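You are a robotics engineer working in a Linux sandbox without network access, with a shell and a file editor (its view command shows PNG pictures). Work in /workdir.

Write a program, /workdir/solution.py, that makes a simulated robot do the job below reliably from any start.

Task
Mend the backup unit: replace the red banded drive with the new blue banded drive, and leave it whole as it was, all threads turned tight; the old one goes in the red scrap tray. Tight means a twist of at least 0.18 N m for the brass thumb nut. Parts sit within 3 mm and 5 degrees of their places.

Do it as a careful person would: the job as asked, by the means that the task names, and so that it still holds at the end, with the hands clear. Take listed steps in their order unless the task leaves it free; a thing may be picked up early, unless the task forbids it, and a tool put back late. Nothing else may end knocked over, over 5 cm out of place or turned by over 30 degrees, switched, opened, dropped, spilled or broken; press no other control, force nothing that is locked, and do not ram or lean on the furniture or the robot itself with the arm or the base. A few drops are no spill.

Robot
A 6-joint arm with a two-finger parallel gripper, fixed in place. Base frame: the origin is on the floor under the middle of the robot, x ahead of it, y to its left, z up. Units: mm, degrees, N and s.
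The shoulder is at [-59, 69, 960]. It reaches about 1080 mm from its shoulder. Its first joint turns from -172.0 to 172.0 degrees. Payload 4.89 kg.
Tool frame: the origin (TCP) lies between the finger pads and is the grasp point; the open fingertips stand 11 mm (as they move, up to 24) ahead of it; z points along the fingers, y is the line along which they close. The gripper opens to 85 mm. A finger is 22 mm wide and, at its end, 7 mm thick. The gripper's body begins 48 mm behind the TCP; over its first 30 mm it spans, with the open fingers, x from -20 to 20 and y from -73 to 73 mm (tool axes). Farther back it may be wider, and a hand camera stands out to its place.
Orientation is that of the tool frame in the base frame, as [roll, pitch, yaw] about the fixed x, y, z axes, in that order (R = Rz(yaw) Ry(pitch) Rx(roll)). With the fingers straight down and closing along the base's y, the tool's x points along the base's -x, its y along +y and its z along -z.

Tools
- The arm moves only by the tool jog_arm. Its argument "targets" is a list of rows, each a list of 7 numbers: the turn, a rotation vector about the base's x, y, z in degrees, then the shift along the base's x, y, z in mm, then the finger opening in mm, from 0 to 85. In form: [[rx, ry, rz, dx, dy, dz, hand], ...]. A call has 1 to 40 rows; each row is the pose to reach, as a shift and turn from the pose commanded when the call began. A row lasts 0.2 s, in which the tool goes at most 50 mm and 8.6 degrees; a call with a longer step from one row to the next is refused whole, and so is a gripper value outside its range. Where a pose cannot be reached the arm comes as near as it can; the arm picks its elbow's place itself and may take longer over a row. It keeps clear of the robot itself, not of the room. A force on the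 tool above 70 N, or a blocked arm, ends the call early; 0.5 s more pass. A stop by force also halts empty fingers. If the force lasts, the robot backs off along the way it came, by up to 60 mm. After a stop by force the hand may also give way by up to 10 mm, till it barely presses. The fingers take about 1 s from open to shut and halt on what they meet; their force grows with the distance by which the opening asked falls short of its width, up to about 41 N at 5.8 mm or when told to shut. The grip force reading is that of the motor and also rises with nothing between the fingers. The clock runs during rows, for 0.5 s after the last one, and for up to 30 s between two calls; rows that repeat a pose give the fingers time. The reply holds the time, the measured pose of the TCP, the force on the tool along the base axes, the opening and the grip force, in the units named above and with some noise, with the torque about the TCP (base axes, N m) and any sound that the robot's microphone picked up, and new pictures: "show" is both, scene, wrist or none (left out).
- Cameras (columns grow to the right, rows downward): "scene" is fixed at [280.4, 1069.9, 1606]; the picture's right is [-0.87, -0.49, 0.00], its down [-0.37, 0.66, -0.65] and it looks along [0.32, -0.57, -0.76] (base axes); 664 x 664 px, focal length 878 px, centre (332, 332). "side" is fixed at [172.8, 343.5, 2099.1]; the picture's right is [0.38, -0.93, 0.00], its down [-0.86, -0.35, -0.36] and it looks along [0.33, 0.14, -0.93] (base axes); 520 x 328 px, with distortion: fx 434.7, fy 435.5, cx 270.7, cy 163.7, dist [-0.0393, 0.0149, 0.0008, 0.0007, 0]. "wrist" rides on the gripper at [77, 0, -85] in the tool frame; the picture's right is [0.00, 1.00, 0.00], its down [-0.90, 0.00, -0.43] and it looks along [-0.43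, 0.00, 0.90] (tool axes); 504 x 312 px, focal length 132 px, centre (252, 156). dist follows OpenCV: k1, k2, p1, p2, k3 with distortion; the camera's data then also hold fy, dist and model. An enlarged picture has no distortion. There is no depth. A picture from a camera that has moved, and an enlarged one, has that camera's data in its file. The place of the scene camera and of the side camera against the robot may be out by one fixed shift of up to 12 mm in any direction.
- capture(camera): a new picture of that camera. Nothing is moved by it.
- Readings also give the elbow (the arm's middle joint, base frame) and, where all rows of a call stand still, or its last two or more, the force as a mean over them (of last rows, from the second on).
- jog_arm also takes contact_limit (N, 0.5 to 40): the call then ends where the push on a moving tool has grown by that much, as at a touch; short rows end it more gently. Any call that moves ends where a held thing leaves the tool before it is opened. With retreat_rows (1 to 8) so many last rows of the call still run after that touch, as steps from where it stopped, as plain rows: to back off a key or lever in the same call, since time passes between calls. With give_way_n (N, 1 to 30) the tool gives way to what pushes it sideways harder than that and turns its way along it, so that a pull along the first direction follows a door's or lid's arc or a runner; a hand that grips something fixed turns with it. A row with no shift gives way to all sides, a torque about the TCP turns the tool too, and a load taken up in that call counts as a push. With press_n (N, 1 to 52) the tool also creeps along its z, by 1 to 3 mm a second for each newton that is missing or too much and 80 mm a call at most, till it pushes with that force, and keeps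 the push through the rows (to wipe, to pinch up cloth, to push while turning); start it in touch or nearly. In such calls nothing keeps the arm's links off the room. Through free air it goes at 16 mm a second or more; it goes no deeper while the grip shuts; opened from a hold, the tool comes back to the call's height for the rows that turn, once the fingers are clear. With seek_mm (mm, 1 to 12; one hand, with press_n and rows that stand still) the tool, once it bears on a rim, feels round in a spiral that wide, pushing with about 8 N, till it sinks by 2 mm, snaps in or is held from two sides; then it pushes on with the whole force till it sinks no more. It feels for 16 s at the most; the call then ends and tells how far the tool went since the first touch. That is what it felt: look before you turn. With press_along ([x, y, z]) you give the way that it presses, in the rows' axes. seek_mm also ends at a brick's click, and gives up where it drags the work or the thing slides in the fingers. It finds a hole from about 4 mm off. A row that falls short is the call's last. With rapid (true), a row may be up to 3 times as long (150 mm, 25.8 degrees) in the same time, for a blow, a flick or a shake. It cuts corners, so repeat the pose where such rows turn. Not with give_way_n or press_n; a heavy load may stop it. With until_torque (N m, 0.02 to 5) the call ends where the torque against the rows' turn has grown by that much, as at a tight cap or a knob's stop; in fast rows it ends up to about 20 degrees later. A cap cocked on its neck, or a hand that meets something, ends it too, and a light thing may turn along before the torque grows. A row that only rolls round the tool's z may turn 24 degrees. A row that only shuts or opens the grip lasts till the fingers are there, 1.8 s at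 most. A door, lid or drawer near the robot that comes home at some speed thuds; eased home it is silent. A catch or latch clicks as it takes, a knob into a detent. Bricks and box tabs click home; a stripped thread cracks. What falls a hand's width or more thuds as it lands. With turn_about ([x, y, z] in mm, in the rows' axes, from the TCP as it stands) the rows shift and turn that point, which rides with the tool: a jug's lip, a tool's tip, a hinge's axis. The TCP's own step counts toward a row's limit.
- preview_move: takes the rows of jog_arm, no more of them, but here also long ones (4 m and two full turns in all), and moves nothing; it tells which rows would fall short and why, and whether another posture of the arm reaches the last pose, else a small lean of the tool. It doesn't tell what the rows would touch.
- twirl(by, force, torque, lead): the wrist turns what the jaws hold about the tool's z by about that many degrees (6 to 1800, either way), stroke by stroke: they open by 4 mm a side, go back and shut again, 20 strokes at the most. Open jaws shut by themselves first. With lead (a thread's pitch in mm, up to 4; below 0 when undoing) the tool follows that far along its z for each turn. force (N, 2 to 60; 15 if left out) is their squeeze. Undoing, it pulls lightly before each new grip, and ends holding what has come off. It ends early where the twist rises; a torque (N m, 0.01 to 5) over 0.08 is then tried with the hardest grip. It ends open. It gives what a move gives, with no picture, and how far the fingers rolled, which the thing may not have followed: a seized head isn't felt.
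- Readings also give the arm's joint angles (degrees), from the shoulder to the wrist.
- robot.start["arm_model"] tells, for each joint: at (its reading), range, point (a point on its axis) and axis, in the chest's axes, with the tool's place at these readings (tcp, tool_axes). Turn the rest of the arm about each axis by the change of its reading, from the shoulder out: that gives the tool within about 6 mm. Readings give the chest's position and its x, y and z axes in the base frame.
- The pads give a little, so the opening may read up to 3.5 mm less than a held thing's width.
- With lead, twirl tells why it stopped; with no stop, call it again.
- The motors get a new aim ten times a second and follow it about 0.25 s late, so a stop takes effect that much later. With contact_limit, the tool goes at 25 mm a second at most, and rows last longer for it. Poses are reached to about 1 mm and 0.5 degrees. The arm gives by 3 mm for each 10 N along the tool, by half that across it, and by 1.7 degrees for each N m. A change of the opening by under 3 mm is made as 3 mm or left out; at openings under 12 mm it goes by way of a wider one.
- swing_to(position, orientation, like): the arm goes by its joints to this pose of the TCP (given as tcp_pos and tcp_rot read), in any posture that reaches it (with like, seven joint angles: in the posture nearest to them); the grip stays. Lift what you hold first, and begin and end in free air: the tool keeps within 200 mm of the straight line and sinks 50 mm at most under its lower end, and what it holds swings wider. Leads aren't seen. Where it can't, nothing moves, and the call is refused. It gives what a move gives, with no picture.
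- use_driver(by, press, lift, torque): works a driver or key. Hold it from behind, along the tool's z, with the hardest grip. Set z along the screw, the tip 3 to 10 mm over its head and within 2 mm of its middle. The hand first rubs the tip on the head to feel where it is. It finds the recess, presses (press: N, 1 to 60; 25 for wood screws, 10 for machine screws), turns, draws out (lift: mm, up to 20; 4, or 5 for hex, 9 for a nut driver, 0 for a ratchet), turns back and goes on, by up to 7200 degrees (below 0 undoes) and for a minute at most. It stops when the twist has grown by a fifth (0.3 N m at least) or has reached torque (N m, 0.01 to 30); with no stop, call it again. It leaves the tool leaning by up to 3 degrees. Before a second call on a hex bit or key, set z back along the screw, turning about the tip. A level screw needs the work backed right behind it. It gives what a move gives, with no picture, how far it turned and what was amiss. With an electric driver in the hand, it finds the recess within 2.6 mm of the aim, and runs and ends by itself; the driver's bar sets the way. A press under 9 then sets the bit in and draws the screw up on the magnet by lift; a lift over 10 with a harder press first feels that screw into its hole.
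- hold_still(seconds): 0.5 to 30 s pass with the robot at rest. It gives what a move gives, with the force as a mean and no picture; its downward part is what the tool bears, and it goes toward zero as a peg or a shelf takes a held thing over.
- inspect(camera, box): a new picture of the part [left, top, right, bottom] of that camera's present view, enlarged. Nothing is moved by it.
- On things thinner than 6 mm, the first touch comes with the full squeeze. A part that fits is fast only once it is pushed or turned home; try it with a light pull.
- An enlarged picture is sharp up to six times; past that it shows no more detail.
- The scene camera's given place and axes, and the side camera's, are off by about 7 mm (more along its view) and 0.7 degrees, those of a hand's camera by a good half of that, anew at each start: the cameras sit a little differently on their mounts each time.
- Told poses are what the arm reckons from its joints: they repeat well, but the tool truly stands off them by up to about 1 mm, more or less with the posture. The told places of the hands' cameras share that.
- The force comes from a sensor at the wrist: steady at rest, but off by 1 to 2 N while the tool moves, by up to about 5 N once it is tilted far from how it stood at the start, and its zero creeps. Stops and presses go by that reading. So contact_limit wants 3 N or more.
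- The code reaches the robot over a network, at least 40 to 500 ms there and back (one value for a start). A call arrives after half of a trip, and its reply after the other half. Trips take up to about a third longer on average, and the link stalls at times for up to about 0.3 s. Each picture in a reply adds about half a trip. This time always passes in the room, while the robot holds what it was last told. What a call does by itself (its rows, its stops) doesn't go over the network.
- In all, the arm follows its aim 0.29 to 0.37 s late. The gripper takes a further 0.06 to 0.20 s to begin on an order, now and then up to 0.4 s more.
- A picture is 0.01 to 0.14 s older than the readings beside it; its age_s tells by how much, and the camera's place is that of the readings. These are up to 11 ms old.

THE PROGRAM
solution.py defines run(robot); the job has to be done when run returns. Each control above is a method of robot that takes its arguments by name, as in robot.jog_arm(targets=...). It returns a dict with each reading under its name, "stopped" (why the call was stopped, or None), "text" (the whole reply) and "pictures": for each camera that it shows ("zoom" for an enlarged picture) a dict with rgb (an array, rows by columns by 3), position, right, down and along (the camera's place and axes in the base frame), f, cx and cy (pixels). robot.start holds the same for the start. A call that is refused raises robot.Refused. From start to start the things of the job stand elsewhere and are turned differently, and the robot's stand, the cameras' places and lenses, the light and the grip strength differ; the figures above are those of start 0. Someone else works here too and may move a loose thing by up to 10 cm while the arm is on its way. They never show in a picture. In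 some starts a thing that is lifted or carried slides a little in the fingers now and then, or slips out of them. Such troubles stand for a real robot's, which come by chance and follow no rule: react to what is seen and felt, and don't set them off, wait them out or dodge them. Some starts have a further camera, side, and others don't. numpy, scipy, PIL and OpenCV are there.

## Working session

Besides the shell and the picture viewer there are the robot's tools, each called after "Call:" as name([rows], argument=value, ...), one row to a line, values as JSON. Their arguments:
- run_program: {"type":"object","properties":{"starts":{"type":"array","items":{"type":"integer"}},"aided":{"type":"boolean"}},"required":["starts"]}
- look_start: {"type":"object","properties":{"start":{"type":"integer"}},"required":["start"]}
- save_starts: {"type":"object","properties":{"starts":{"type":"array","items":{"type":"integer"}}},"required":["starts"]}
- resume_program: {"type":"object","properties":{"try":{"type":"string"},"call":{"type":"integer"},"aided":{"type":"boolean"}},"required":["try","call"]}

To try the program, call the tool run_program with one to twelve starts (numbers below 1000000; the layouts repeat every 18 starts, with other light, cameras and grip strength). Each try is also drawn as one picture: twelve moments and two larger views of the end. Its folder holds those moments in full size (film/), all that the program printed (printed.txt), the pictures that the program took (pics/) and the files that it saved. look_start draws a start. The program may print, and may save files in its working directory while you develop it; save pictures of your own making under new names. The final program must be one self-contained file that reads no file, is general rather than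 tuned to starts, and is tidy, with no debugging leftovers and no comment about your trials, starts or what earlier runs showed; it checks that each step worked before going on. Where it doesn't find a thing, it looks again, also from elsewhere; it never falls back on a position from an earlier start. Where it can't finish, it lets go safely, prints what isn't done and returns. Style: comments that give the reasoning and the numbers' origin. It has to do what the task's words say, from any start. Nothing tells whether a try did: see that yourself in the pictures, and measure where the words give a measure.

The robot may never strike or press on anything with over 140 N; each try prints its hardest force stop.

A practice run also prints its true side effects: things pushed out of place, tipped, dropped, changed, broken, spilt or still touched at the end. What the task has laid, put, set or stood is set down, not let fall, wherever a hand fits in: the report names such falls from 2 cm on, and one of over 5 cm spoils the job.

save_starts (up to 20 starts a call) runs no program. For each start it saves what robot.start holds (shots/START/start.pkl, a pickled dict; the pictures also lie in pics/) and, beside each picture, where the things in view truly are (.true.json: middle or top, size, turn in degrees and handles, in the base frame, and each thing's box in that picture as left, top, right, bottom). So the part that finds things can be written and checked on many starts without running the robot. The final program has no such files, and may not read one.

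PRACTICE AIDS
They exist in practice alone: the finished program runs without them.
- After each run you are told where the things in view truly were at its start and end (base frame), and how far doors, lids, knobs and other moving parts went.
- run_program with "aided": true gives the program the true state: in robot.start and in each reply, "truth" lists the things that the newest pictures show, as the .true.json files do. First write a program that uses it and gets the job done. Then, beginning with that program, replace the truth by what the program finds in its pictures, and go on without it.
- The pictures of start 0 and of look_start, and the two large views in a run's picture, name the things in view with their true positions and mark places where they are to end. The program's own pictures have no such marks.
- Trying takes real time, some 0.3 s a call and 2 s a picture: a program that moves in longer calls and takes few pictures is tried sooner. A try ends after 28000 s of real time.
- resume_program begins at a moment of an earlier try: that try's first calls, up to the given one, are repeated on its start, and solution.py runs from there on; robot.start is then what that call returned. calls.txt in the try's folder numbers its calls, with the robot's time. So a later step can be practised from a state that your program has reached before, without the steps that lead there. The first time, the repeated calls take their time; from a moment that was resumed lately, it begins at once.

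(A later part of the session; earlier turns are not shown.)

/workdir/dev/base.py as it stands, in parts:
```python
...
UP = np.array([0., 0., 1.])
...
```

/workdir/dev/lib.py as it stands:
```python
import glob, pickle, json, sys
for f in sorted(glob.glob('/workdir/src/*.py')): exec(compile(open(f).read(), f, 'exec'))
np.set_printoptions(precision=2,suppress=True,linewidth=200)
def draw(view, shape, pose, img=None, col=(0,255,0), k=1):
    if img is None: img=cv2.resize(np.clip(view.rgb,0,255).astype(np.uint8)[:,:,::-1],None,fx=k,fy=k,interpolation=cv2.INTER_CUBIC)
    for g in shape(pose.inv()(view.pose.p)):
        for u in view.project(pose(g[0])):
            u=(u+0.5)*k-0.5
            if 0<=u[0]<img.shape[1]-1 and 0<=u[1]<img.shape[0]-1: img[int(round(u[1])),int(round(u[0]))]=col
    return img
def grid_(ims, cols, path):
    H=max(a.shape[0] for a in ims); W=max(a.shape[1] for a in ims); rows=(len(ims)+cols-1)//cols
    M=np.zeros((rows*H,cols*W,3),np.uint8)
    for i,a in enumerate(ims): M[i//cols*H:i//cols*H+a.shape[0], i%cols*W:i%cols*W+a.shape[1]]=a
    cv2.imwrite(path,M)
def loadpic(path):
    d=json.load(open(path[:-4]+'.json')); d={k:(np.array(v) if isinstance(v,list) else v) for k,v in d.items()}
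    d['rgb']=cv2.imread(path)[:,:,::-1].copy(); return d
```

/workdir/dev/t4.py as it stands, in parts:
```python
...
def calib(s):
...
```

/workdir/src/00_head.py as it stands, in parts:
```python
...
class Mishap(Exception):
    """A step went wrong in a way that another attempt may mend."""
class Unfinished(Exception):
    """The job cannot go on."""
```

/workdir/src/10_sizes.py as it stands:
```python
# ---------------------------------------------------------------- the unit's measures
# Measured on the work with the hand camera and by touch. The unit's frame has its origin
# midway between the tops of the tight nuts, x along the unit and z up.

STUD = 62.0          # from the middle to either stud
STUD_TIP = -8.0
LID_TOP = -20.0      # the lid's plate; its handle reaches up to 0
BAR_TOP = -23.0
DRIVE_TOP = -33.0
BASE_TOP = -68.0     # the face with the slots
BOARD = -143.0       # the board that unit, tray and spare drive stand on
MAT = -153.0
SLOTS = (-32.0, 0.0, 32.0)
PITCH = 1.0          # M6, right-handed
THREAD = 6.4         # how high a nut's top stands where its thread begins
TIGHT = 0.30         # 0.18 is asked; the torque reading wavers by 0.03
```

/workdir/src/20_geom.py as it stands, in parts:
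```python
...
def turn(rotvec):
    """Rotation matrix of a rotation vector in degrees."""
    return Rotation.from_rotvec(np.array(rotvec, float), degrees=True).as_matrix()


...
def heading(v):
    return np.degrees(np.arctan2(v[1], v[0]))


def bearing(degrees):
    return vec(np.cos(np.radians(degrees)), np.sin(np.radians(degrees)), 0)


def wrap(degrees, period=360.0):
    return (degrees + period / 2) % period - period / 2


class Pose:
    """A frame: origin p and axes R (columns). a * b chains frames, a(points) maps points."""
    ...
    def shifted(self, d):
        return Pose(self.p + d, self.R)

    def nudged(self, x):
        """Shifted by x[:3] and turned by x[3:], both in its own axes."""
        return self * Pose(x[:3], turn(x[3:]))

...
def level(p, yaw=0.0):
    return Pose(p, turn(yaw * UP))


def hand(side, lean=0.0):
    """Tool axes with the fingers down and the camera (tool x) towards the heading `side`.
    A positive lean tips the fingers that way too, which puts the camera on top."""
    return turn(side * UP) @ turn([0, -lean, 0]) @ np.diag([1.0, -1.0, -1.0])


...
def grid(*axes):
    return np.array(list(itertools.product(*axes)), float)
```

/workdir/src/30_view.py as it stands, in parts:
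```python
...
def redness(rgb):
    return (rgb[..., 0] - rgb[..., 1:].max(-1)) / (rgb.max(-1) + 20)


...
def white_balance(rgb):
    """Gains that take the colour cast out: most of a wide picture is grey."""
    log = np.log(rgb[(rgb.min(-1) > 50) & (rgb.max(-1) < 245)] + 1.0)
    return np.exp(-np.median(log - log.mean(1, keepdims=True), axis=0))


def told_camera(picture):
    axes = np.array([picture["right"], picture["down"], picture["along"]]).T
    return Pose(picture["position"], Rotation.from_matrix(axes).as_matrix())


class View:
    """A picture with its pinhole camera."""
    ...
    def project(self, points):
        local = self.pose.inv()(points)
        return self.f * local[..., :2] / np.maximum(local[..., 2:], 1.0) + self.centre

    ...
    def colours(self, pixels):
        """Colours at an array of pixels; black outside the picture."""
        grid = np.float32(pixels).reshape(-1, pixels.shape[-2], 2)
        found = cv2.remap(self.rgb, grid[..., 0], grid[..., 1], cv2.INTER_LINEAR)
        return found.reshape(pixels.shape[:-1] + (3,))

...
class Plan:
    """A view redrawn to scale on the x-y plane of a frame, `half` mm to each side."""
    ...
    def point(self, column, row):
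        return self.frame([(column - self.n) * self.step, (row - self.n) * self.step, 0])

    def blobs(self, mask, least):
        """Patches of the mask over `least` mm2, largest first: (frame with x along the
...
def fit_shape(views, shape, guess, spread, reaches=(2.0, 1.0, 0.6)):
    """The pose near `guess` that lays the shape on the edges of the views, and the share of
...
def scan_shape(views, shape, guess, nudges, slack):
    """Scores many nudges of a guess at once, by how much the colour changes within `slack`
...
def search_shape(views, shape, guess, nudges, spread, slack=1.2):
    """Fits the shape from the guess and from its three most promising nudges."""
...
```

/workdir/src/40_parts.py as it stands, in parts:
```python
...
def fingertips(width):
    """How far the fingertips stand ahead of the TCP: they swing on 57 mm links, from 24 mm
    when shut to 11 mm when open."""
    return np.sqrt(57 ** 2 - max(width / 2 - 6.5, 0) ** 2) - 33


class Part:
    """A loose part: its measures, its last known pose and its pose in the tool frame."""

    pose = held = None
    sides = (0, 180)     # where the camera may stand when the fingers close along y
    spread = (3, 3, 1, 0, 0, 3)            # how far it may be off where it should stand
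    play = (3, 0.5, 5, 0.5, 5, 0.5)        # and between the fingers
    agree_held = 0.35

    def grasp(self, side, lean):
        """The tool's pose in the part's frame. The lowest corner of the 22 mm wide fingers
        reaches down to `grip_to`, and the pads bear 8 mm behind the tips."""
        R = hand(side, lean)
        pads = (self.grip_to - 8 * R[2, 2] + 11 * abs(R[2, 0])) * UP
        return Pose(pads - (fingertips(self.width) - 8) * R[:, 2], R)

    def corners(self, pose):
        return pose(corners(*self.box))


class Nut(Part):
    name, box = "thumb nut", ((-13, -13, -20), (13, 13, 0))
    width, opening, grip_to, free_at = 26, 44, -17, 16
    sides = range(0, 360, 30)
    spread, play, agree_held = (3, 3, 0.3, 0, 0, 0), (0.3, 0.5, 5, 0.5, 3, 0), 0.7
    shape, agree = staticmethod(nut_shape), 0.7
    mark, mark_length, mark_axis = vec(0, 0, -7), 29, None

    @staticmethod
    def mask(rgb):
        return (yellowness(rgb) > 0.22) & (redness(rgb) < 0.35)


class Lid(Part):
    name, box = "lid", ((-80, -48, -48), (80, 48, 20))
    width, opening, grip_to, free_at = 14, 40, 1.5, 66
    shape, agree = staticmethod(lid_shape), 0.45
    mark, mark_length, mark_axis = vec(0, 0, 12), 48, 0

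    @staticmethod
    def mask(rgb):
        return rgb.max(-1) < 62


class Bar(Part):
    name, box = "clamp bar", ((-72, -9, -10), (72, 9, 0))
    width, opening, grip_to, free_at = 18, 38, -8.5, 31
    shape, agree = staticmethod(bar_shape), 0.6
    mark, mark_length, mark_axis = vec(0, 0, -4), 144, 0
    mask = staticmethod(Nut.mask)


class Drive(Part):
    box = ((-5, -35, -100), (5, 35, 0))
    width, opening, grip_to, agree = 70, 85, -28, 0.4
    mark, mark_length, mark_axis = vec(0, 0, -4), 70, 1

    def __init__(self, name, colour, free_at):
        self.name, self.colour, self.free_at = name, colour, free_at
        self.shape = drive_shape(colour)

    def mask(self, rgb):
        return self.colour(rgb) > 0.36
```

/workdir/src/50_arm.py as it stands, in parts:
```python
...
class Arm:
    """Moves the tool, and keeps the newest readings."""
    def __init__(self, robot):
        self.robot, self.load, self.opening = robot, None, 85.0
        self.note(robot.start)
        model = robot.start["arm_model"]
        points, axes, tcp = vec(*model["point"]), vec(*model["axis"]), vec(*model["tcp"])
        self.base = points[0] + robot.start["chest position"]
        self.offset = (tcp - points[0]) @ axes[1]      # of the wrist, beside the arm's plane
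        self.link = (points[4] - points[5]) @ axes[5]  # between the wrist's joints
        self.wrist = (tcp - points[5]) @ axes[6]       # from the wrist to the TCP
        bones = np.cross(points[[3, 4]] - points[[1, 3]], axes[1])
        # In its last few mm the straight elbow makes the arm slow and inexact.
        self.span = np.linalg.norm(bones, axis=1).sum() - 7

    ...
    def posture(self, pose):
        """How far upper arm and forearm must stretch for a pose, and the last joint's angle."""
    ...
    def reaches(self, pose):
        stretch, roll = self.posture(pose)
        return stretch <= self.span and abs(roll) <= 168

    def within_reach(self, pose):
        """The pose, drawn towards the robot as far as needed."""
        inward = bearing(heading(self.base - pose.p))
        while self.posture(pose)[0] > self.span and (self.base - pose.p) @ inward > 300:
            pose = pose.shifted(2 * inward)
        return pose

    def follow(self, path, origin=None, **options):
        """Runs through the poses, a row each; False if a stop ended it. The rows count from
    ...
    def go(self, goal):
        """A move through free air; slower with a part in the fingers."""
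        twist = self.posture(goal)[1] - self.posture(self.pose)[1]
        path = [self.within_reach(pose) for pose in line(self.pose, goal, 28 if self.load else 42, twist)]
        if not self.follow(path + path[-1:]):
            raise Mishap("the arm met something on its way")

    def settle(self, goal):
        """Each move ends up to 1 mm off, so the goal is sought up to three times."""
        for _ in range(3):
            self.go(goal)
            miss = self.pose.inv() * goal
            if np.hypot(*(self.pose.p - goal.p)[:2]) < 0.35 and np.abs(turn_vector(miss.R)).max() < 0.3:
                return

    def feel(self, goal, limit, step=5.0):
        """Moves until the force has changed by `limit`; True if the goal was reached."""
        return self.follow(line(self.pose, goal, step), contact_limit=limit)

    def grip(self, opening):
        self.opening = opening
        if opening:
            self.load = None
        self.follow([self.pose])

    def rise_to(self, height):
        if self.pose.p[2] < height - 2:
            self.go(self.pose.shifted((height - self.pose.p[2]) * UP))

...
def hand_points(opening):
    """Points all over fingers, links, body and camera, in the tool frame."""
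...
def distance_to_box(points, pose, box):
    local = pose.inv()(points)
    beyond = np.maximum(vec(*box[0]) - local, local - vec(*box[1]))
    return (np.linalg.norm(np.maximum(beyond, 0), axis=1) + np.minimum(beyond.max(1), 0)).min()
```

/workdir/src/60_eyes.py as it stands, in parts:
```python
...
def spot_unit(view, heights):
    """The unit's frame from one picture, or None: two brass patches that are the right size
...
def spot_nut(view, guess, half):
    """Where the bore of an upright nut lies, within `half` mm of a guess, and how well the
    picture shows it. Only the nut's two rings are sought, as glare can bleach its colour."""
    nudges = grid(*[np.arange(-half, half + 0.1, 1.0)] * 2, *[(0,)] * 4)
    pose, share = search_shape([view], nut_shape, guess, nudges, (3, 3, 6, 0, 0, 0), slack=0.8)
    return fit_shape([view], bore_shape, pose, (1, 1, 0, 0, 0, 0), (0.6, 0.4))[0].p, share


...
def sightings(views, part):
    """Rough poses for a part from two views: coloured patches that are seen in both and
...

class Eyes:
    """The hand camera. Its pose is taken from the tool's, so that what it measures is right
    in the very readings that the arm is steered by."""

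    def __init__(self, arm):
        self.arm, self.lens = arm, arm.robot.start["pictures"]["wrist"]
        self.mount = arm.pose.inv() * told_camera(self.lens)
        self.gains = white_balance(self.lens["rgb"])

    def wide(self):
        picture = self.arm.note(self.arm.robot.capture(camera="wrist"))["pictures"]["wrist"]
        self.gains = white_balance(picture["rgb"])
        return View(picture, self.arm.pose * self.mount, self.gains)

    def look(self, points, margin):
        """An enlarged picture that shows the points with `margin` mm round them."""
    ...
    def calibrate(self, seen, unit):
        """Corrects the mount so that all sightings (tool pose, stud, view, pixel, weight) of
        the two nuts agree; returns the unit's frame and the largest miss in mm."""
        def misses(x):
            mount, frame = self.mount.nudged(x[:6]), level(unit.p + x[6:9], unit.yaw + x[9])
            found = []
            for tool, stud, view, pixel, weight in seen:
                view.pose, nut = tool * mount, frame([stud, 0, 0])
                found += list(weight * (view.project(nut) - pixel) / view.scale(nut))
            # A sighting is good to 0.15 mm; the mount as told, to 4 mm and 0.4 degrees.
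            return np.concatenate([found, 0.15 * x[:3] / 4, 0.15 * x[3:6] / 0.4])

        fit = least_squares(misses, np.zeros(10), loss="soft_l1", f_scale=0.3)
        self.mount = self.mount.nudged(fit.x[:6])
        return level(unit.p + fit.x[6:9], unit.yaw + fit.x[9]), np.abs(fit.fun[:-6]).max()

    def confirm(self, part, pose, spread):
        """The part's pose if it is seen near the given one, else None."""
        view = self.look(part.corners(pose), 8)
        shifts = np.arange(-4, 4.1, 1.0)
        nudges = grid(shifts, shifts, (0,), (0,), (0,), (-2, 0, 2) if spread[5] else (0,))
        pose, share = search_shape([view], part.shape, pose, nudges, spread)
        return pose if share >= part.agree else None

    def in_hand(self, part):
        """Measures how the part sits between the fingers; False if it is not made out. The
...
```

```bash
cd /workdir; python3 - <<'EOF'
s=open('/workdir/src/50_arm.py').read()
s=s.replace("self.link = (points[4] - points[5]) @ axes[5]  # between the wrist's joints","self.link = (points[5] - tcp) @ axes[5]        # between the wrist's joints")
open('/workdir/src/50_arm.py','w').write(s)
s=open('/workdir/src/60_eyes.py').read()
s=s.replace("self.mount = arm.pose.inv() * told_camera(self.lens)","self.mount = self.told = arm.pose.inv() * told_camera(self.lens)")
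s=s.replace("mount, frame = self.mount.nudged(x[:6])","mount, frame = self.told.nudged(x[:6])").replace("self.mount = self.mount.nudged(fit.x[:6])","self.mount = self.told.nudged(fit.x[:6])")
s=s.replace('''class Eyes:''','''def identify(views, part, guess):
    """The part's full pose near a rough one, and the share of its outline that is seen."""
    shifts = grid(*[np.arange(-6, 6.1, 2)] * 3, *[(0,)] * 3)
    seeds = []
    for rotvec in part.turns:
        pose = guess * Pose(part.mark - turn(rotvec) @ part.mark, turn(rotvec))
        scores = scan_shape(views, part.shape, pose, shifts, 1.6)
        seeds.append((scores.max(), pose.nudged(shifts[np.argmax(scores)])))
    seeds.sort(key=lambda seed: -seed[0])
    fits = [fit_shape(views, part.shape, pose, (4, 4, 4, 8, 8, 8), (3.0, 2.0, 1.0, 0.6))
            for _, pose in seeds[:4]]
    return max(fits, key=lambda fit: fit[1])


def bare_mat(view, unit):
    """A plan of the bench round the unit, and where on it the mat is bare: the largest
    bright area near the unit that no edge crosses."""
    plan = Plan(view, unit.shifted(MAT * UP), 480, 4.0)
    log = cv2.GaussianBlur(np.log(plan.rgb + 20), (0, 0), 1.0)
    slope = np.linalg.norm([*np.gradient(log, axis=(0, 1))], axis=0).max(-1)
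    bare = plan.seen & (slope < 0.022) & (plan.rgb.min(-1) > 110)
    labels = cv2.connectedComponents(np.uint8(bare), connectivity=4)[1]
    near = np.hypot(*(np.indices(bare.shape) - plan.n)) * plan.step < 260
    return plan, bare & (labels == np.argmax(np.bincount(labels[near & bare], minlength=1)))


class Eyes:''')
open('/workdir/src/60_eyes.py','w').write(s)
s=open('/workdir/src/40_parts.py').read()
s=s.replace('''    mark, mark_length, mark_axis = vec(0, 0, -7), 29, None
''','''    mark, mark_length, mark_axis = vec(0, 0, -7), 29, None
    turns = [(0, 0, 0)] + [tilt * bearing(way) for tilt in (20, 45) for way in range(0, 360, 30)]
''')
s=s.replace('''vec(0, 0, 12), 48, 0
''','''vec(0, 0, 12), 48, 0
    turns = grid((-10, 0, 10), (-10, 0, 10), range(-12, 13, 3))
''')
s=s.replace('''vec(0, 0, -4), 144, 0
''','''vec(0, 0, -4), 144, 0
    turns = grid((0,), range(-30, 31, 5), range(-4, 5, 2))
''')
s=s.replace('''vec(0, 0, -4), 70, 1
''','''vec(0, 0, -4), 70, 1
    turns = grid((0,), range(-15, 16, 3), (-4, 0, 4))
''')
open('/workdir/src/40_parts.py','w').write(s)
EOF
cat > src/70_job.py <<'EOF'
# ---------------------------------------------------------------- handling parts

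class Bench:
    """Finds, takes, carries and sets down parts."""

    def __init__(self, robot):
        self.robot, self.arm = robot, Arm(robot)
        self.eyes = Eyes(self.arm)
        self.nuts, self.lid, self.bar = [Nut(), Nut()], Lid(), Bar()
        self.old, self.new = Drive("red banded drive", redness, 70), Drive("blue banded drive", blueness, 36)
        self.parts = [self.lid, self.bar, *self.nuts, self.old, self.new]
        self.unit = self.front = self.tray = None
        self.spots = {}

    def z(self, height):
        """The height in the base frame of one in the unit's."""
        return self.unit.p[2] + height

    def travel(self, goal):
        """Over the unit, with 15 mm under the fingertips or under what they hold."""
        arm = self.arm
        lowest = min((pose * arm.load.held)(corners(*arm.load.box))[:, 2].min() - pose.p[2]
                     for pose in (arm.pose, goal)) if arm.load else -24
        arm.travel(goal, self.z(15) - lowest)

    def look_down(self, point, height, side=None):
        """Puts the camera over a point, with the TCP at a height in the unit's frame."""
        side = heading(self.front) if side is None else side
        place = np.append(point[:2], self.z(height)) - 65 * bearing(side)
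        self.travel(self.arm.within_reach(Pose(place, hand(side))))

    def room(self, tool, part):
        """The least distance from the open hand to everything but the part it is to grip."""
        things = [(other.pose, other.box) for other in self.parts if other is not part and other.pose]
        things.append((self.unit, ((-88, -56, MAT), (88, 56, BASE_TOP))))
        things += [(self.unit, ((x - 6, -6, BASE_TOP), (x + 6, 6, STUD_TIP))) for x in (-STUD, STUD)]
        points = tool(hand_points(part.opening))
        return min(distance_to_box(points, *thing) for thing in things)

    def choose(self, options, part, lift):
        """Of (tool pose, cost, result) the result whose pose is within reach, also `lift` mm
        higher, has up to 10 mm of room, and costs least, turning of the wrist included."""
        arm = self.arm
        scored = [(min(self.room(tool, part), 10) - cost
                   - abs(arm.posture(tool)[1] - arm.posture(arm.pose)[1]) / 150, result)
                  for tool, cost, result in options
                  if arm.reaches(tool) and arm.reaches(tool.shifted(lift * UP))]
        if not scored:
            raise Mishap(f"the {part.name} or its place is out of reach")
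        return max(scored, key=lambda option: option[0])[1]

    def search(self, part):
        """Looks for a part round its last place, then all over the bench."""
        last = part.pose.p if part.pose else self.unit.p
        places = [self.unit.p + ahead * self.front + along * self.unit.R[:, 0]
                  for ahead in (0, 180) for along in (-380, -190, 0, 190)]
        for place in [last] + sorted(places, key=lambda place: np.linalg.norm(place - last)):
            area = np.append(place[:2], self.z(MAT + 40))
            views = []
            for shift in (-40, 40):
                self.look_down(place + shift * self.unit.R[:, 0], 110)
                views.append(self.eyes.look(area, 190))
            for guess in sorted(sightings(views, part), key=lambda guess: np.linalg.norm(guess.p - last)):
                if self.may_be(part, guess) and self.examine(part, guess):
                    return
        raise Unfinished(f"the {part.name} is not to be found")

    def may_be(self, part, pose):
        """Rules out what is not on the bench, the other nut, and the drives that stay."""
        if not self.z(MAT - 12) < pose.p[2] < self.z(50):
            return False
        taken = [other.pose.p for other in self.parts if other is not part and other.pose
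                 and type(other) is type(part) is Nut]
        if part is self.new:
            taken = [self.unit([x, 0, DRIVE_TOP]) for x in SLOTS if x != self.slot]
        return all(np.linalg.norm(pose.p - place) > 12 for place in taken)

    def examine(self, part, guess):
        """Two close looks at what may be the part; True if it is."""
        views = []
        for shift in (45, -45):
            self.look_down(guess.p + shift * self.unit.R[:, 0], max(guess.p[2] - self.z(0) + 70, 40))
            views.append(self.eyes.look(part.corners(guess), 25))
        pose, share = identify(views, part, guess)
        if share >= part.agree:
            part.pose = pose
        return share >= part.agree

    def take(self, part, leans=(0,)):
        """Grips the part, wherever it now is, and lifts it clear of the unit."""
        arm = self.arm
        arm.opening = part.opening
        for _ in range(3):
            grasp = self.approach(part, leans) if part.pose else None
            if grasp:
                break
            self.search(part)
        else:
            raise Mishap(f"the {part.name} is not where it was seen")
        tool = part.pose * grasp
        arm.settle(tool.shifted(22 * UP))
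        if not arm.feel(tool, 8):
            raise Mishap(f"the fingers met something beside the {part.name}")
        arm.settle(tool)
        tool = arm.pose
        arm.grip(0)
        if abs(arm.width - part.width) > 3:
            raise Mishap(f"the fingers did not close on the {part.name}")
        # The pads square the part and bring it to their middle; along them it stays as seen.
        part.held = grasp.inv().shifted((tool.inv() * part.pose * grasp).p * (1, 0, 1))
        self.lift(part)

    def approach(self, part, leans):
        """Brings the open hand over the part and looks at it twice on the way down, since it
        may have been moved. Returns the grasp, or None if the part is not there."""
        grasps = [(part.grasp(side, lean), abs(lean) / 8) for side in part.sides for lean in leans]
        grasp = self.choose([(part.pose * g, cost, g) for g, cost in grasps], part, part.free_at)
        tool = part.pose * grasp
        # Down to 105 mm over the mat, the fingertips pass above the tallest parked part.
        high = max(40, self.z(MAT + 105) - tool.p[2])
        self.travel(self.arm.within_reach(tool.shifted(high * UP)))
        for height in (25, None):
            pose = self.eyes.confirm(part, part.pose, part.spread)
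            if not pose:
                return None
            part.pose = pose
            if height and not self.arm.feel((pose * grasp).shifted(height * UP), 8):
                return None
        return grasp

    def lift(self, part):
        """Draws the gripped part straight up until it is free, then up to carrying height."""
        arm = self.arm
        arm.load = part
        free = arm.pose.shifted(part.free_at * UP)
        if not any(arm.feel(arm.within_reach(free), part.pull) for _ in range(2)):
            raise Mishap(f"the {part.name} does not come free")
        self.travel(arm.pose.shifted(200 * UP)) if False else None
        self.raise_load()
        self.check_hold()
        self.raise_load()

    def raise_load(self):
        arm = self.arm
        arm.rise_to(arm.pose.p[2] + self.z(15) - arm.load.corners(arm.pose * arm.load.held)[:, 2].min())

    def check_hold(self):
        if not self.eyes.in_hand(self.arm.load):
            raise Mishap(f"the {self.arm.load.name} is not made out between the fingers")

    def bring(self, place, yaws, high, gap):
        """Carries the load to `high` mm over a place, level and turned to one of the yaws,
        then lowers it gently to `gap` mm. Returns the pose in which it is to stand."""
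        arm, part = self.arm, self.arm.load
        targets = [level(place, yaw) for yaw in yaws]
        target = self.choose([(t * part.held.inv(), 0, t) for t in targets], part, high)
        self.travel((target * part.held.inv()).shifted(high * UP))
        self.check_hold()
        if high > gap and not arm.feel((target * part.held.inv()).shifted(gap * UP), 6):
            raise Mishap(f"something is in the way of the {part.name}")
        return target

    def touch_down(self, target):
        """Lowers the load until it bears; returns how far over the target it then is."""
        arm, part = self.arm, self.arm.load
        for _ in range(2):  # the force reading drifts in motion, so an early stop is tried again
            arm.feel((target * part.held.inv()).shifted(-5 * UP), 4, step=2.5)
            if (arm.pose * part.held).p[2] < target.p[2] + 3:
                break
        else:
            self.eyes.in_hand(part)
        return (arm.pose * part.held).p[2] - target.p[2]

    def release(self, pose):
        """Lets go of the load, which stands in this pose, and draws the hand up."""
        arm, part = self.arm, self.arm.load
        part.pose = pose
        arm.grip(part.opening)
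        arm.go(arm.within_reach(arm.pose.shifted(40 * UP)))

    def seat(self, place, yaws, depth):
        """Puts the load onto or into its place, which it enters by `depth` mm."""
        arm, part = self.arm, self.arm.load
        high = max(depth + 8, self.z(15) - place[2] - part.box[0][2] if part is self.lid else 0)
        target = self.bring(place, yaws, high, depth + 8)
        for yaw in (0, 0, 0.8, -0.8):
            self.check_hold()
            aim = target.nudged(vec(0, 0, 0, 0, 0, yaw))
            arm.settle((aim * part.held.inv()).shifted((depth + 3) * UP))
            if self.touch_down(aim) < 3.5:
                return target
            # It stands on a stud's tip or on the slot's rim: feel round for the way in.
            arm.follow([arm.pose] * 3, press_n=5, seek_mm=4, press_along=[0, 0, -1])
            if (arm.pose * part.held).p[2] < target.p[2] + depth - 2 and self.touch_down(
                    level((arm.pose * part.held).p * (1, 1, 0) + target.p * UP, aim.yaw)) < 3.5:
                return target
            arm.feel(arm.pose.shifted((target.p[2] + depth + 6 - (arm.pose * part.held).p[2]) * UP), 10)
        raise Mishap(f"the {part.name} does not go into its place")

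    def plan_spots(self, view):
        """Gives lid, bar and nuts each a spot on the bare mat: with up to 70 mm of room all
        round, so that the hand fits even if a part is shifted, and otherwise near the unit."""
        plan, bare = bare_mat(view, self.unit)
        rows, columns = np.indices(bare.shape)
        points = plan.frame(np.dstack([columns - plan.n, rows - plan.n, 0 * rows]) * plan.step)
        radius = np.hypot(*(points - self.arm.base)[..., :2].T).T
        # Beyond the unit's own distance, the hand could not look and carry at full height.
        usable = radius < max(np.hypot(*(self.unit.p - self.arm.base)[:2]), 820)
        cost = np.linalg.norm(points - plan.frame.p, axis=2) / 12
        for part in (self.lid, self.bar, *self.nuts):
            half = np.ceil(vec(*part.box[1][:2]) / plan.step).astype(int)
            room = cv2.distanceTransform(np.uint8(bare), cv2.DIST_L2, 5) * plan.step
            room = cv2.erode(room, np.ones(2 * half[::-1] + 1, np.uint8))
            score = np.where(usable & (room > 15), np.minimum(room, 70) - cost, -np.inf)
            row, column = np.unravel_index(np.argmax(score), score.shape)
            if score[row, column] == -np.inf:
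                raise Mishap(f"no free spot for the {part.name} is seen")
            self.spots[part] = points[row, column] - part.box[0][2] * UP
            cv2.rectangle(bare.view(np.uint8), (column, row) - half, (column, row) + half, 0, -1)

    def park(self):
        """Sets the load down on its spot on the mat."""
        part = self.arm.load
        yaws = self.unit.yaw + vec(*part.sides)
        target = self.bring(self.spots[part], yaws, 75, 12)
        if self.touch_down(target) > 4:
            raise Mishap(f"something lies where the {part.name} is to go")
        self.release(level(np.append((self.arm.pose * part.held).p[:2], target.p[2]), target.yaw))


# ---------------------------------------------------------------- the job

class Job(Bench):
    slot = None

    def survey(self):
        """Finds the unit, calibrates the hand camera on it, and looks over the bench."""
        arm, eyes = self.arm, self.eyes
        heights = arm.base[2] + vec(-200, 50)  # a bench that this arm can work on
        for rough in self.rough_units(heights):
            self.set_unit(rough)
            arm.travel(Pose(rough.p + 120 * self.front + 170 * UP, hand(heading(self.front))), self.z(200))
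            view, tool = eyes.wide(), arm.pose
            unit = spot_unit(eyes.look(rough.p, 110), heights)
            if unit:
                break
        else:
            raise Unfinished("the backup unit is not to be found")
        self.set_unit(unit)
        self.calibrate()
        view.pose = tool * eyes.mount
        self.plan_spots(view)
        self.lid.pose, self.bar.pose = (self.unit.shifted(z * UP) for z in (LID_TOP, BAR_TOP))
        for nut, stud in zip(self.nuts, (STUD, -STUD)):
            nut.pose, nut.threaded = self.unit * Pose([stud, 0, 0]), True
        # The spare stands upright, so its band is as high over the board as the drive is long.
        plan = Plan(view, self.unit.shifted((BOARD + 95) * UP), 450, 2.0)
        bands = [blob for blob in plan.blobs(self.new.mask(plan.rgb), 300) if 55 < blob[1] < 90]
        self.spare = bands[0][0].p if bands else None
        self.tray = self.spot_tray(view)

    def rough_units(self, heights):
        """Where the unit may be: from the first pictures, then from a sweep of the hand camera."""
        arm = self.arm
        for picture in self.robot.start["pictures"].values():
            unit = spot_unit(View(picture, told_camera(picture), white_balance(picture["rgb"])), heights)
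            if unit:
                yield unit
        for way in heading(arm.pose.p - arm.base) + vec(0, 35, -35, 70, -70):
            tool = Pose(arm.base + 520 * bearing(way) + 200 * UP, hand(way + 180))
            arm.travel(tool, tool.p[2])
            unit = spot_unit(self.eyes.wide(), heights)
            if unit:
                yield unit

    def set_unit(self, frame):
        """The unit's x is to point away from the robot; `front` is its side towards the robot."""
        away = frame.p - self.arm.base
        self.unit = level(frame.p, frame.yaw + 180 * (frame.R[:, 0] @ away < 0))
        self.front = -self.unit.R[:, 1] * np.sign(self.unit.R[:, 1] @ away)

    def calibrate(self):
        """Looks at both nuts from all four sides, which shows how the camera sits across the
        tool, and twice leaning, which shows how it sits along it."""
        arm, front, along = self.arm, heading(self.front), self.unit.yaw
        seen = []
        for side, lean in ((front, 0), (front, -20), (along + 180, 0), (front + 180, 0), (along, 0), (along, 30)):
            tool = Pose(self.unit.p + 58 * UP, hand(side, lean))
            if not arm.reaches(tool):
                continue
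            arm.go(tool)
            for stud in (STUD, -STUD):
                guess = self.unit * Pose([stud, 0, 0])
                view = self.eyes.look(guess.p, 30)
                bore, share = spot_nut(view, guess, 15)
                if share >= Nut.agree:
                    seen.append((arm.pose, stud, view, view.project(bore), 0.5 if lean else 1))
            if len(seen) >= 2:
                self.unit, miss = self.eyes.calibrate(seen, self.unit)
        if len(seen) < 8 or miss > 1.5:
            raise Mishap("the views of the nuts do not agree")

    def spot_tray(self, view):
        """The scrap tray's rim, or None."""
        plan = Plan(view, self.unit.shifted((BOARD + 26) * UP), 450, 2.0)
        for frame, length, width, _ in plan.blobs(redness(plan.rgb) > 0.3, 8000):
            if 125 < length < 180 and 100 < width < 150:
                nudges = grid(*[np.arange(-16, 17, 4)] * 2, (0,), (0,), (0,), (-8, -4, 0, 4, 8))
                return search_shape([view], tray_shape, frame, nudges, (5, 5, 0, 0, 0, 4), slack=3)[0]
        return None

    # The nuts are turned by strokes about their own axis. Where the arm cannot reach with the
    # fingers straight down, the hand leans towards the robot and makes shorter strokes.

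    def wrench(self, stud):
        """The lean of the hand at a stud, and the least and greatest side it can turn to."""
        nut, place = self.nuts[0], self.unit([stud, 0, 0])
        inward = heading(self.arm.base - place)
        for lean in (0, -20, -25, -30):
            def sides(height):
                return [side for side in inward + np.arange(-180, 181, 4)
                        if self.arm.reaches(Pose(place + height * UP) * nut.grasp(side, lean))]

            runs = np.split(sides(12), np.flatnonzero(np.diff(sides(12)) > 5) + 1)
            run = max(runs, key=len)
            if len(run) > 25 and sides(45):
                return lean, run[0] + 2, run[-1] - 2
        raise Unfinished("a thumb nut is out of reach")

    def at_nut(self, stud, height, side, lean):
        return Pose(self.unit([stud, 0, height])) * self.nuts[0].grasp(side, lean)

    def stroke(self, stud, lean, start, end, **options):
        """Turns the hand about a stud from one (height, side) to another. The rows are
        reckoned from the planned poses, so that errors do not add up from stroke to stroke."""
        # A row may roll the upright tool by 24 degrees, but turn a leaning one only by 8.6.
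        count = int(abs(end[1] - start[1]) / (8.4 if lean else 23)) + 2
        path = [self.at_nut(stud, *step, lean) for step in np.linspace(start, end, count)]
        return self.arm.follow(path, origin=path[0], **options)

    def reach_nut(self, stud, height, side, lean):
        """Brings the open fingers round a nut on its stud."""
        arm = self.arm
        arm.opening = 38
        middle = self.at_nut(stud, height, heading(arm.base - self.unit([stud, 0, 0])) if lean else side, lean)
        self.travel(arm.within_reach(middle.shifted(26 * UP)))
        if not arm.feel(middle, 8):
            raise Mishap("the fingers met something beside the thumb nut")
        if lean:
            self.stroke(stud, lean, (height, heading(middle.R[:, 0])), (height, heading(middle.R[:, 0]) + wrap(side - heading(middle.R[:, 0]))))
        arm.settle(self.at_nut(stud, height, side, lean))

    def leave_nut(self, stud, height, side, lean):
        """Opens the fingers and takes them off a nut on its stud."""
        arm = self.arm
        arm.grip(38)
        if lean:
            self.stroke(stud, lean, (height, side), (height, side + wrap(heading(arm.base - self.unit([stud, 0, 0])) - side)))
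        arm.go(arm.within_reach(arm.pose.shifted(36 * UP)))

    def unscrew(self, nut, stud):
        """Undoes a nut and lifts it off. A light pull after each turn tells when it is free."""
        arm = self.arm
        lean, low, high = self.wrench(stud)
        height, rise = 1.0, PITCH * (high - low) / 360
        self.reach_nut(stud, height, low, lean)
        for count in range(1, int(12 / rise)):
            rest = arm.force[2]
            arm.opening = 0
            self.stroke(stud, lean, (height, low), (height + rise, high))
            if abs(arm.width - nut.width) > 3:
                raise Mishap("the fingers did not close on the thumb nut")
            height = min(height + rise, THREAD + 1)
            if count * rise > 3 and count % round(1 / rise) == 0:
                # 2.5 mm make about 8 N on a nut that still holds; the unit lifts at 17 N.
                tool = self.at_nut(stud, height, high, lean)
                arm.follow([tool.shifted(2.5 * UP)] * 4, origin=tool)
                if rest - arm.force[2] < 2.5:
                    break
                arm.follow([tool], origin=tool.shifted(2.5 * UP))
            arm.opening = 38
            self.stroke(stud, lean, (height, high), (height, low))
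        else:
            raise Unfinished("a thumb nut does not come off")
        nut.threaded, nut.pose = False, self.unit * Pose([stud, 0, THREAD])
        nut.held = nut.grasp(0, lean).inv()
        if lean:
            arm.load = nut
            self.stroke(stud, lean, (height, high), (height, (low + high) / 2))
        self.lift(nut)

    def remove_nut(self, nut, stud):
        if nut.threaded:
            self.unscrew(nut, stud)
        else:
            self.take(nut, (0, -20))
        self.park()

    def remove(self, part):
        self.take(part)
        self.park()

    def find_old_drive(self):
        """Sees which slot holds the red band."""
        slots = [self.unit * Pose([x, 0, DRIVE_TOP]) for x in SLOTS]
        self.look_down(self.unit.p, 50, self.unit.yaw)
        view = self.eyes.look([slot.p for slot in slots], 45)
        reds = [np.median(redness(view.colours(view.project(slot(grid((-2, 0, 2), range(-28, 29, 4), (0,)))))))
                for slot in slots]
        if max(reds) < 0.2:
            raise Mishap("no red banded drive is seen in the unit")
        self.slot, self.old.pose = SLOTS[np.argmax(reds)], slots[np.argmax(reds)]

    def find_tray(self):
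        places = [self.unit.p + along * self.unit.R[:, 0] + ahead * self.front
                  for ahead in (0, 150) for along in (-220, 220)]
        for place in ([self.tray.p] if self.tray else []) + places:
            self.look_down(place, 110)
            tray = self.spot_tray(self.eyes.look(np.append(place[:2], self.z(BOARD)), 170))
            if tray:
                self.tray = tray
                return
        raise Unfinished("the scrap tray is not to be found")

    def scrap_old_drive(self):
        """Lays the old drive flat in the tray: its foot is set on the floor at a slant, and
        then its head is lowered while it swivels between the pads."""
        arm, drive = self.arm, self.old
        self.find_tray()
        self.take(drive)
        floor = self.z(BOARD + 4)

        def slanted(side):
            tool = Pose(R=hand(side, 45))
            foot = (tool * drive.held)([[-5, 0, -100], [5, 0, -100]])
            foot = foot[np.argmin(foot[:, 2])]
            place = np.append(self.tray.p[:2], floor) + 50 * bearing(side)
            return tool.shifted(place - foot), place

        side = self.choose([(slanted(side)[0].shifted(-40 * UP), 0, side)
                            for side in (self.tray.yaw, self.tray.yaw + 180)], drive, 100)
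        self.travel(slanted(side)[0].shifted(45 * UP))
        self.check_hold()
        tool, foot = slanted(side)
        arm.go(tool.shifted(45 * UP))
        arm.feel(tool.shifted(-6 * UP), 4)
        if abs(arm.pose.p[2] - tool.p[2]) > 5:
            raise Mishap("the old drive does not meet the tray's floor")
        # The finger's corner hangs 13.5 mm under the middle of the pad; 3 mm are kept clear.
        pads = arm.pose([0, 0, fingertips(drive.width) - 8]) - foot
        length = np.linalg.norm(pads)
        slopes = np.linspace(np.arcsin(pads[2] / length), np.arcsin(16.5 / length), 18)
        arm.follow([arm.pose.shifted(length * (np.sin(s) * UP - np.cos(s) * bearing(side)) - pads)
                    for s in slopes], contact_limit=20)
        arm.grip(80)
        drive.pose = None
        arm.go(arm.pose.shifted(80 * UP - 30 * bearing(side)))

    def fit_new_drive(self):
        arm, drive = self.arm, self.new
        if not drive.pose and self.spare is not None:
            self.examine(drive, level(self.spare, self.unit.yaw))
        self.take(drive, (0, 10, 20, 25, 30, 35, 40))
        place = self.unit([self.slot, 0, DRIVE_TOP])
        target = self.seat(place, self.unit.yaw + vec(0, 180), BASE_TOP - DRIVE_TOP + 100)
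        # The connector takes a firm push: 1.5 mm add about 5 N, and 30 N is the most it may need.
        rest, tool = arm.force[2], arm.pose
        for _ in range(16):
            arm.follow([tool.shifted(-1.5 * UP)] * 3, origin=tool)
            if "snap" in arm.heard or arm.force[2] - rest > 32:
                break
        snapped = "snap" in arm.heard
        arm.follow([tool.shifted((arm.force[2] - rest) * 0.3 * UP)], origin=tool)
        self.release(target)
        if not snapped:
            raise Mishap("the new drive did not snap home")

    def refit(self, part, top):
        """Puts the bar or the lid back over the studs."""
        self.take(part)
        thickness = 10 if part is self.bar else 3
        self.release(self.seat(self.unit([0, 0, top]), self.unit.yaw + vec(0, 180), STUD_TIP - top + thickness))
        pose = self.eyes.confirm(part, part.pose, (1, 1, 4, 2, 2, 1))
        if not pose or abs(pose.p[2] - self.z(top)) > 3:
            raise Mishap(f"the {part.name} does not lie in its place")

    def refit_nut(self, nut, stud):
        """Sets a nut on its stud and runs it down until it bears."""
        arm = self.arm
        lean, low, high = self.wrench(stud)
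        self.take(nut, (lean,))
        middle = (low + high) / 2 if lean else high
        nut.pose = self.seat(self.unit([stud, 0, THREAD]), [middle], STUD_TIP + 20 - THREAD)
        arm.grip(38)
        height, drop = THREAD + 1, PITCH * (high - low) / 360
        arm.settle(self.at_nut(stud, height, middle, lean))
        if lean:
            self.stroke(stud, lean, (height, middle), (height, high))
        for _ in range(int(11 / drop)):
            # Each stroke sinks 0.7 mm more than the thread, which presses the nut on with 2 N.
            arm.opening = 0
            if not self.stroke(stud, lean, (height, high), (height - drop - 0.7, low), until_torque=0.1):
                break
            arm.opening = 38
            lower = max(height - drop, 1.5)
            self.stroke(stud, lean, (height - drop - 0.7, low), (lower, high))
            height = lower
        self.leave_nut(stud, height, heading(arm.pose.R[:, 0]), lean)
        nut.threaded, nut.pose = True, self.unit * Pose([stud, 0, 0])
        if not self.eyes.confirm(nut, nut.pose, (0.5, 0.5, 1, 0, 0, 0)):
            raise Mishap("the thumb nut has not gone down")

    def tighten(self, stud):
        """Turns the nut on in small steps, reading the torque about its axis at each."""
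        arm = self.arm
        lean, low, high = self.wrench(stud)
        side = (low + high) / 2 + 45
        self.reach_nut(stud, 1.0, side, lean)

        def twist():
            return arm.torque[2] + np.cross(arm.pose.p - self.unit([stud, 0, 0]), arm.force)[2] / 1000

        rest = twist()
        arm.grip(0)
        for _ in range(24):
            arm.follow([self.at_nut(stud, 1.0, side - 4, lean)] * 3, origin=self.at_nut(stud, 1.0, side, lean))
            side -= 4
            if twist() - rest >= TIGHT:
                return self.leave_nut(stud, 1.0, side, lean)
        raise Mishap("the thumb nut does not get tight")

    def free_hand(self):
        """After a mishap: sets down what is still held, and takes the open hand up."""
        arm = self.arm
        if arm.load in self.spots:
            self.raise_load()
            self.eyes.in_hand(arm.load)
            self.park()
        if arm.width > 3:
            arm.grip(min(arm.width + 14, 85))
        if self.unit:
            arm.rise_to(self.z(45))

    def attempt(self, step, *arguments):
        trouble = None
        for _ in range(6):
            try:
                if trouble:
                    self.free_hand()
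                return step(*arguments)
            except Mishap as mishap:
                print(f"Trying again: {mishap}.")
                trouble = mishap
        raise Unfinished(trouble)

    def steps(self):
        far, near = zip(self.nuts, (STUD, -STUD))
        return [("find the unit", self.survey),
                ("take off the far nut", self.remove_nut, *far),
                ("take off the near nut", self.remove_nut, *near),
                ("take off the lid", self.remove, self.lid),
                ("take off the clamp bar", self.remove, self.bar),
                ("find the old drive", self.find_old_drive),
                ("lay the old drive in the tray", self.scrap_old_drive),
                ("put in the new drive", self.fit_new_drive),
                ("put back the clamp bar", self.refit, self.bar, BAR_TOP),
                ("put back the lid", self.refit, self.lid, LID_TOP),
                ("put back the far nut", self.refit_nut, *far),
                ("put back the near nut", self.refit_nut, *near),
                ("tighten the near nut", self.tighten, -STUD),
                ("tighten the far nut", self.tighten, STUD)]


def run(robot):
    job = Job(robot)
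    steps = job.steps()
    for done, (_, *step) in enumerate(steps):
        try:
            job.attempt(*step)
        except (Unfinished, robot.Refused) as reason:
            print(f"Stopped: {reason}. Not done: {'; '.join(step[0] for step in steps[done:])}.")
            break
    else:
        print("The drive is replaced, the unit is closed and both nuts are tight.")
    job.free_hand()
    job.arm.rise_to(job.z(120))
EOF
python3 - <<'EOF'
s=open('/workdir/src/70_job.py').read()
s=s.replace("        self.travel(arm.pose.shifted(200 * UP)) if False else None\n","")
open('/workdir/src/70_job.py','w').write(s)
s=open('/workdir/src/40_parts.py').read()
s=s.replace("    agree_held = 0.35\n","    agree_held = 0.35\n    pull = 10\n").replace("    box = ((-5, -35, -100), (5, 35, 0))\n","    box, pull = ((-5, -35, -100), (5, 35, 0)), 22\n")
open('/workdir/src/40_parts.py','w').write(s)
s=open('/workdir/src/10_sizes.py').read()
s=s.replace("TIGHT = 0.30 ","TIGHT = 0.32 ")
open('/workdir/src/10_sizes.py','w').write(s)
EOF
cat > dev/t7.py <<'EOF'
__name__='x'; exec(open('/workdir/dev/t4.py').read())
ims=[]
for s in (4,5,10,16,7,2):
    c,U,V,g=calib(s)
    class R: start=pickle.load(open(f'shots/{s}/start.pkl','rb'))
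    j=Job(R); j.set_unit(U); v=V['wide']
    j.plan_spots(v); plan,bare=bare_mat(v,j.unit)
    im=np.clip(plan.rgb,0,255).astype(np.uint8)[:,:,::-1].copy(); im[bare,1]=255
    for p,q in j.spots.items():
        l=j.unit.inv()(q)/4+plan.n; h=vec(*p.box[1][:2])/4; cv2.rectangle(im,(l[:2]-h).astype(int),(l[:2]+h).astype(int),(0,0,255))
    ims.append(cv2.resize(im,None,fx=2,fy=2))
    t=j.spot_tray(v)
    plan = Plan(v, j.unit.shifted((BOARD + 95) * UP), 450, 2.0)
    print(s,[(q-c).round().tolist() for q in j.spots.values()],t.p-c,t.yaw,[(b[0].p-c,b[0].yaw,b[1:]) for b in plan.blobs(j.new.mask(plan.rgb),300)],j.wrench(62),j.wrench(-62))
grid_(ims,3,'dev/a.png')
EOF
python3 dev/t7.py
```

```text
4 [[-192.0, -26.0, 788.0], [-175.0, -250.0, 750.0], [-64.0, -403.0, 760.0], [-168.0, -410.0, 760.0]] [  -0.94 -206.63  776.16] 89.03672031697262 [(array([  1.76, 169.19, 845.16]), np.float64(179.40866069732908), (76.0, 22.0, 1160.0))] (-20, np.float64(-197.43004558494707), np.float64(-53.43004558494707)) (0, np.float64(-302.1543398250194), np.float64(25.845660174980594))
5 [[-192.0, 1.0, 788.0], [-173.0, -223.0, 750.0], [-134.0, -379.0, 760.0], [-58.0, -467.0, 760.0]] [   1.35 -206.2   775.93] -90.54931930252425 [(array([  0.45, 169.28, 844.93]), np.float64(179.7780739956662), (76.0, 22.0, 1192.0))] (0, np.float64(-296.41360105747464), np.float64(31.586398942525364)) (0, np.float64(-301.4892642817506), np.float64(26.51073571824942))
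10 [[-192.0, 1.0, 788.0], [-177.0, -223.0, 750.0], [-134.0, -379.0, 760.0], [-59.0, -468.0, 760.0]] [  -1.75 -206.12  776.13] -90.4893758112647 [(array([  1.5 , 169.84, 845.13]), np.float64(179.63257218754705), (76.0, 20.0, 1232.0))] (0, np.float64(-296.4843219362336), np.float64(31.5156780637664)) (0, np.float64(-301.5514799500999), np.float64(26.44852004990007))
16 [[-192.0, 0.0, 788.0], [-176.0, -224.0, 750.0], [-136.0, -380.0, 760.0], [-60.0, -468.0, 760.0]] [   0.71 -205.95  776.2 ] -90.18097403993231 [(array([ -0.01, 170.19, 845.2 ]), np.float64(-178.06086143039923), (76.43852996826172, 21.85027503967285, 1200.0))] (-20, np.float64(-205.78535419274863), np.float64(-49.78535419274863)) (0, np.float64(-307.1532525716623), np.float64(20.846747428337693))
7 [[-192.0, -0.0, 789.0], [-175.0, -224.0, 751.0], [-135.0, -380.0, 761.0], [-58.0, -468.0, 761.0]] [   3.06 -205.45  776.82] 90.09991742485819 [(array([ -0.8 , 171.54, 845.82]), np.float64(-179.79021660289706), (76.0, 22.0, 1152.0))] (0, np.float64(-296.39822676648004), np.float64(31.601773233519978)) (0, np.float64(-301.52926097118774), np.float64(26.470739028812247))
2 [[-188.0, 1.0, 787.0], [-176.0, -223.0, 749.0], [-132.0, -379.0, 759.0], [-60.0, -471.0, 759.0]] [   1.53 -205.59  775.49] -90.41473123803102 [(array([ 173.84, -391.99,  844.49]), np.float64(127.83273966076385), (117.59622955322266, 58.131710052490234, 3876.0)), (array([  0.98, 171.48, 844.49]), np.float64(179.9577549195529), (78.0, 22.0, 1396.0))] (0, np.float64(-296.4080979776496), np.float64(31.59190202235041)) (0, np.float64(-301.5062549544967), np.float64(26.493745045503303))
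```

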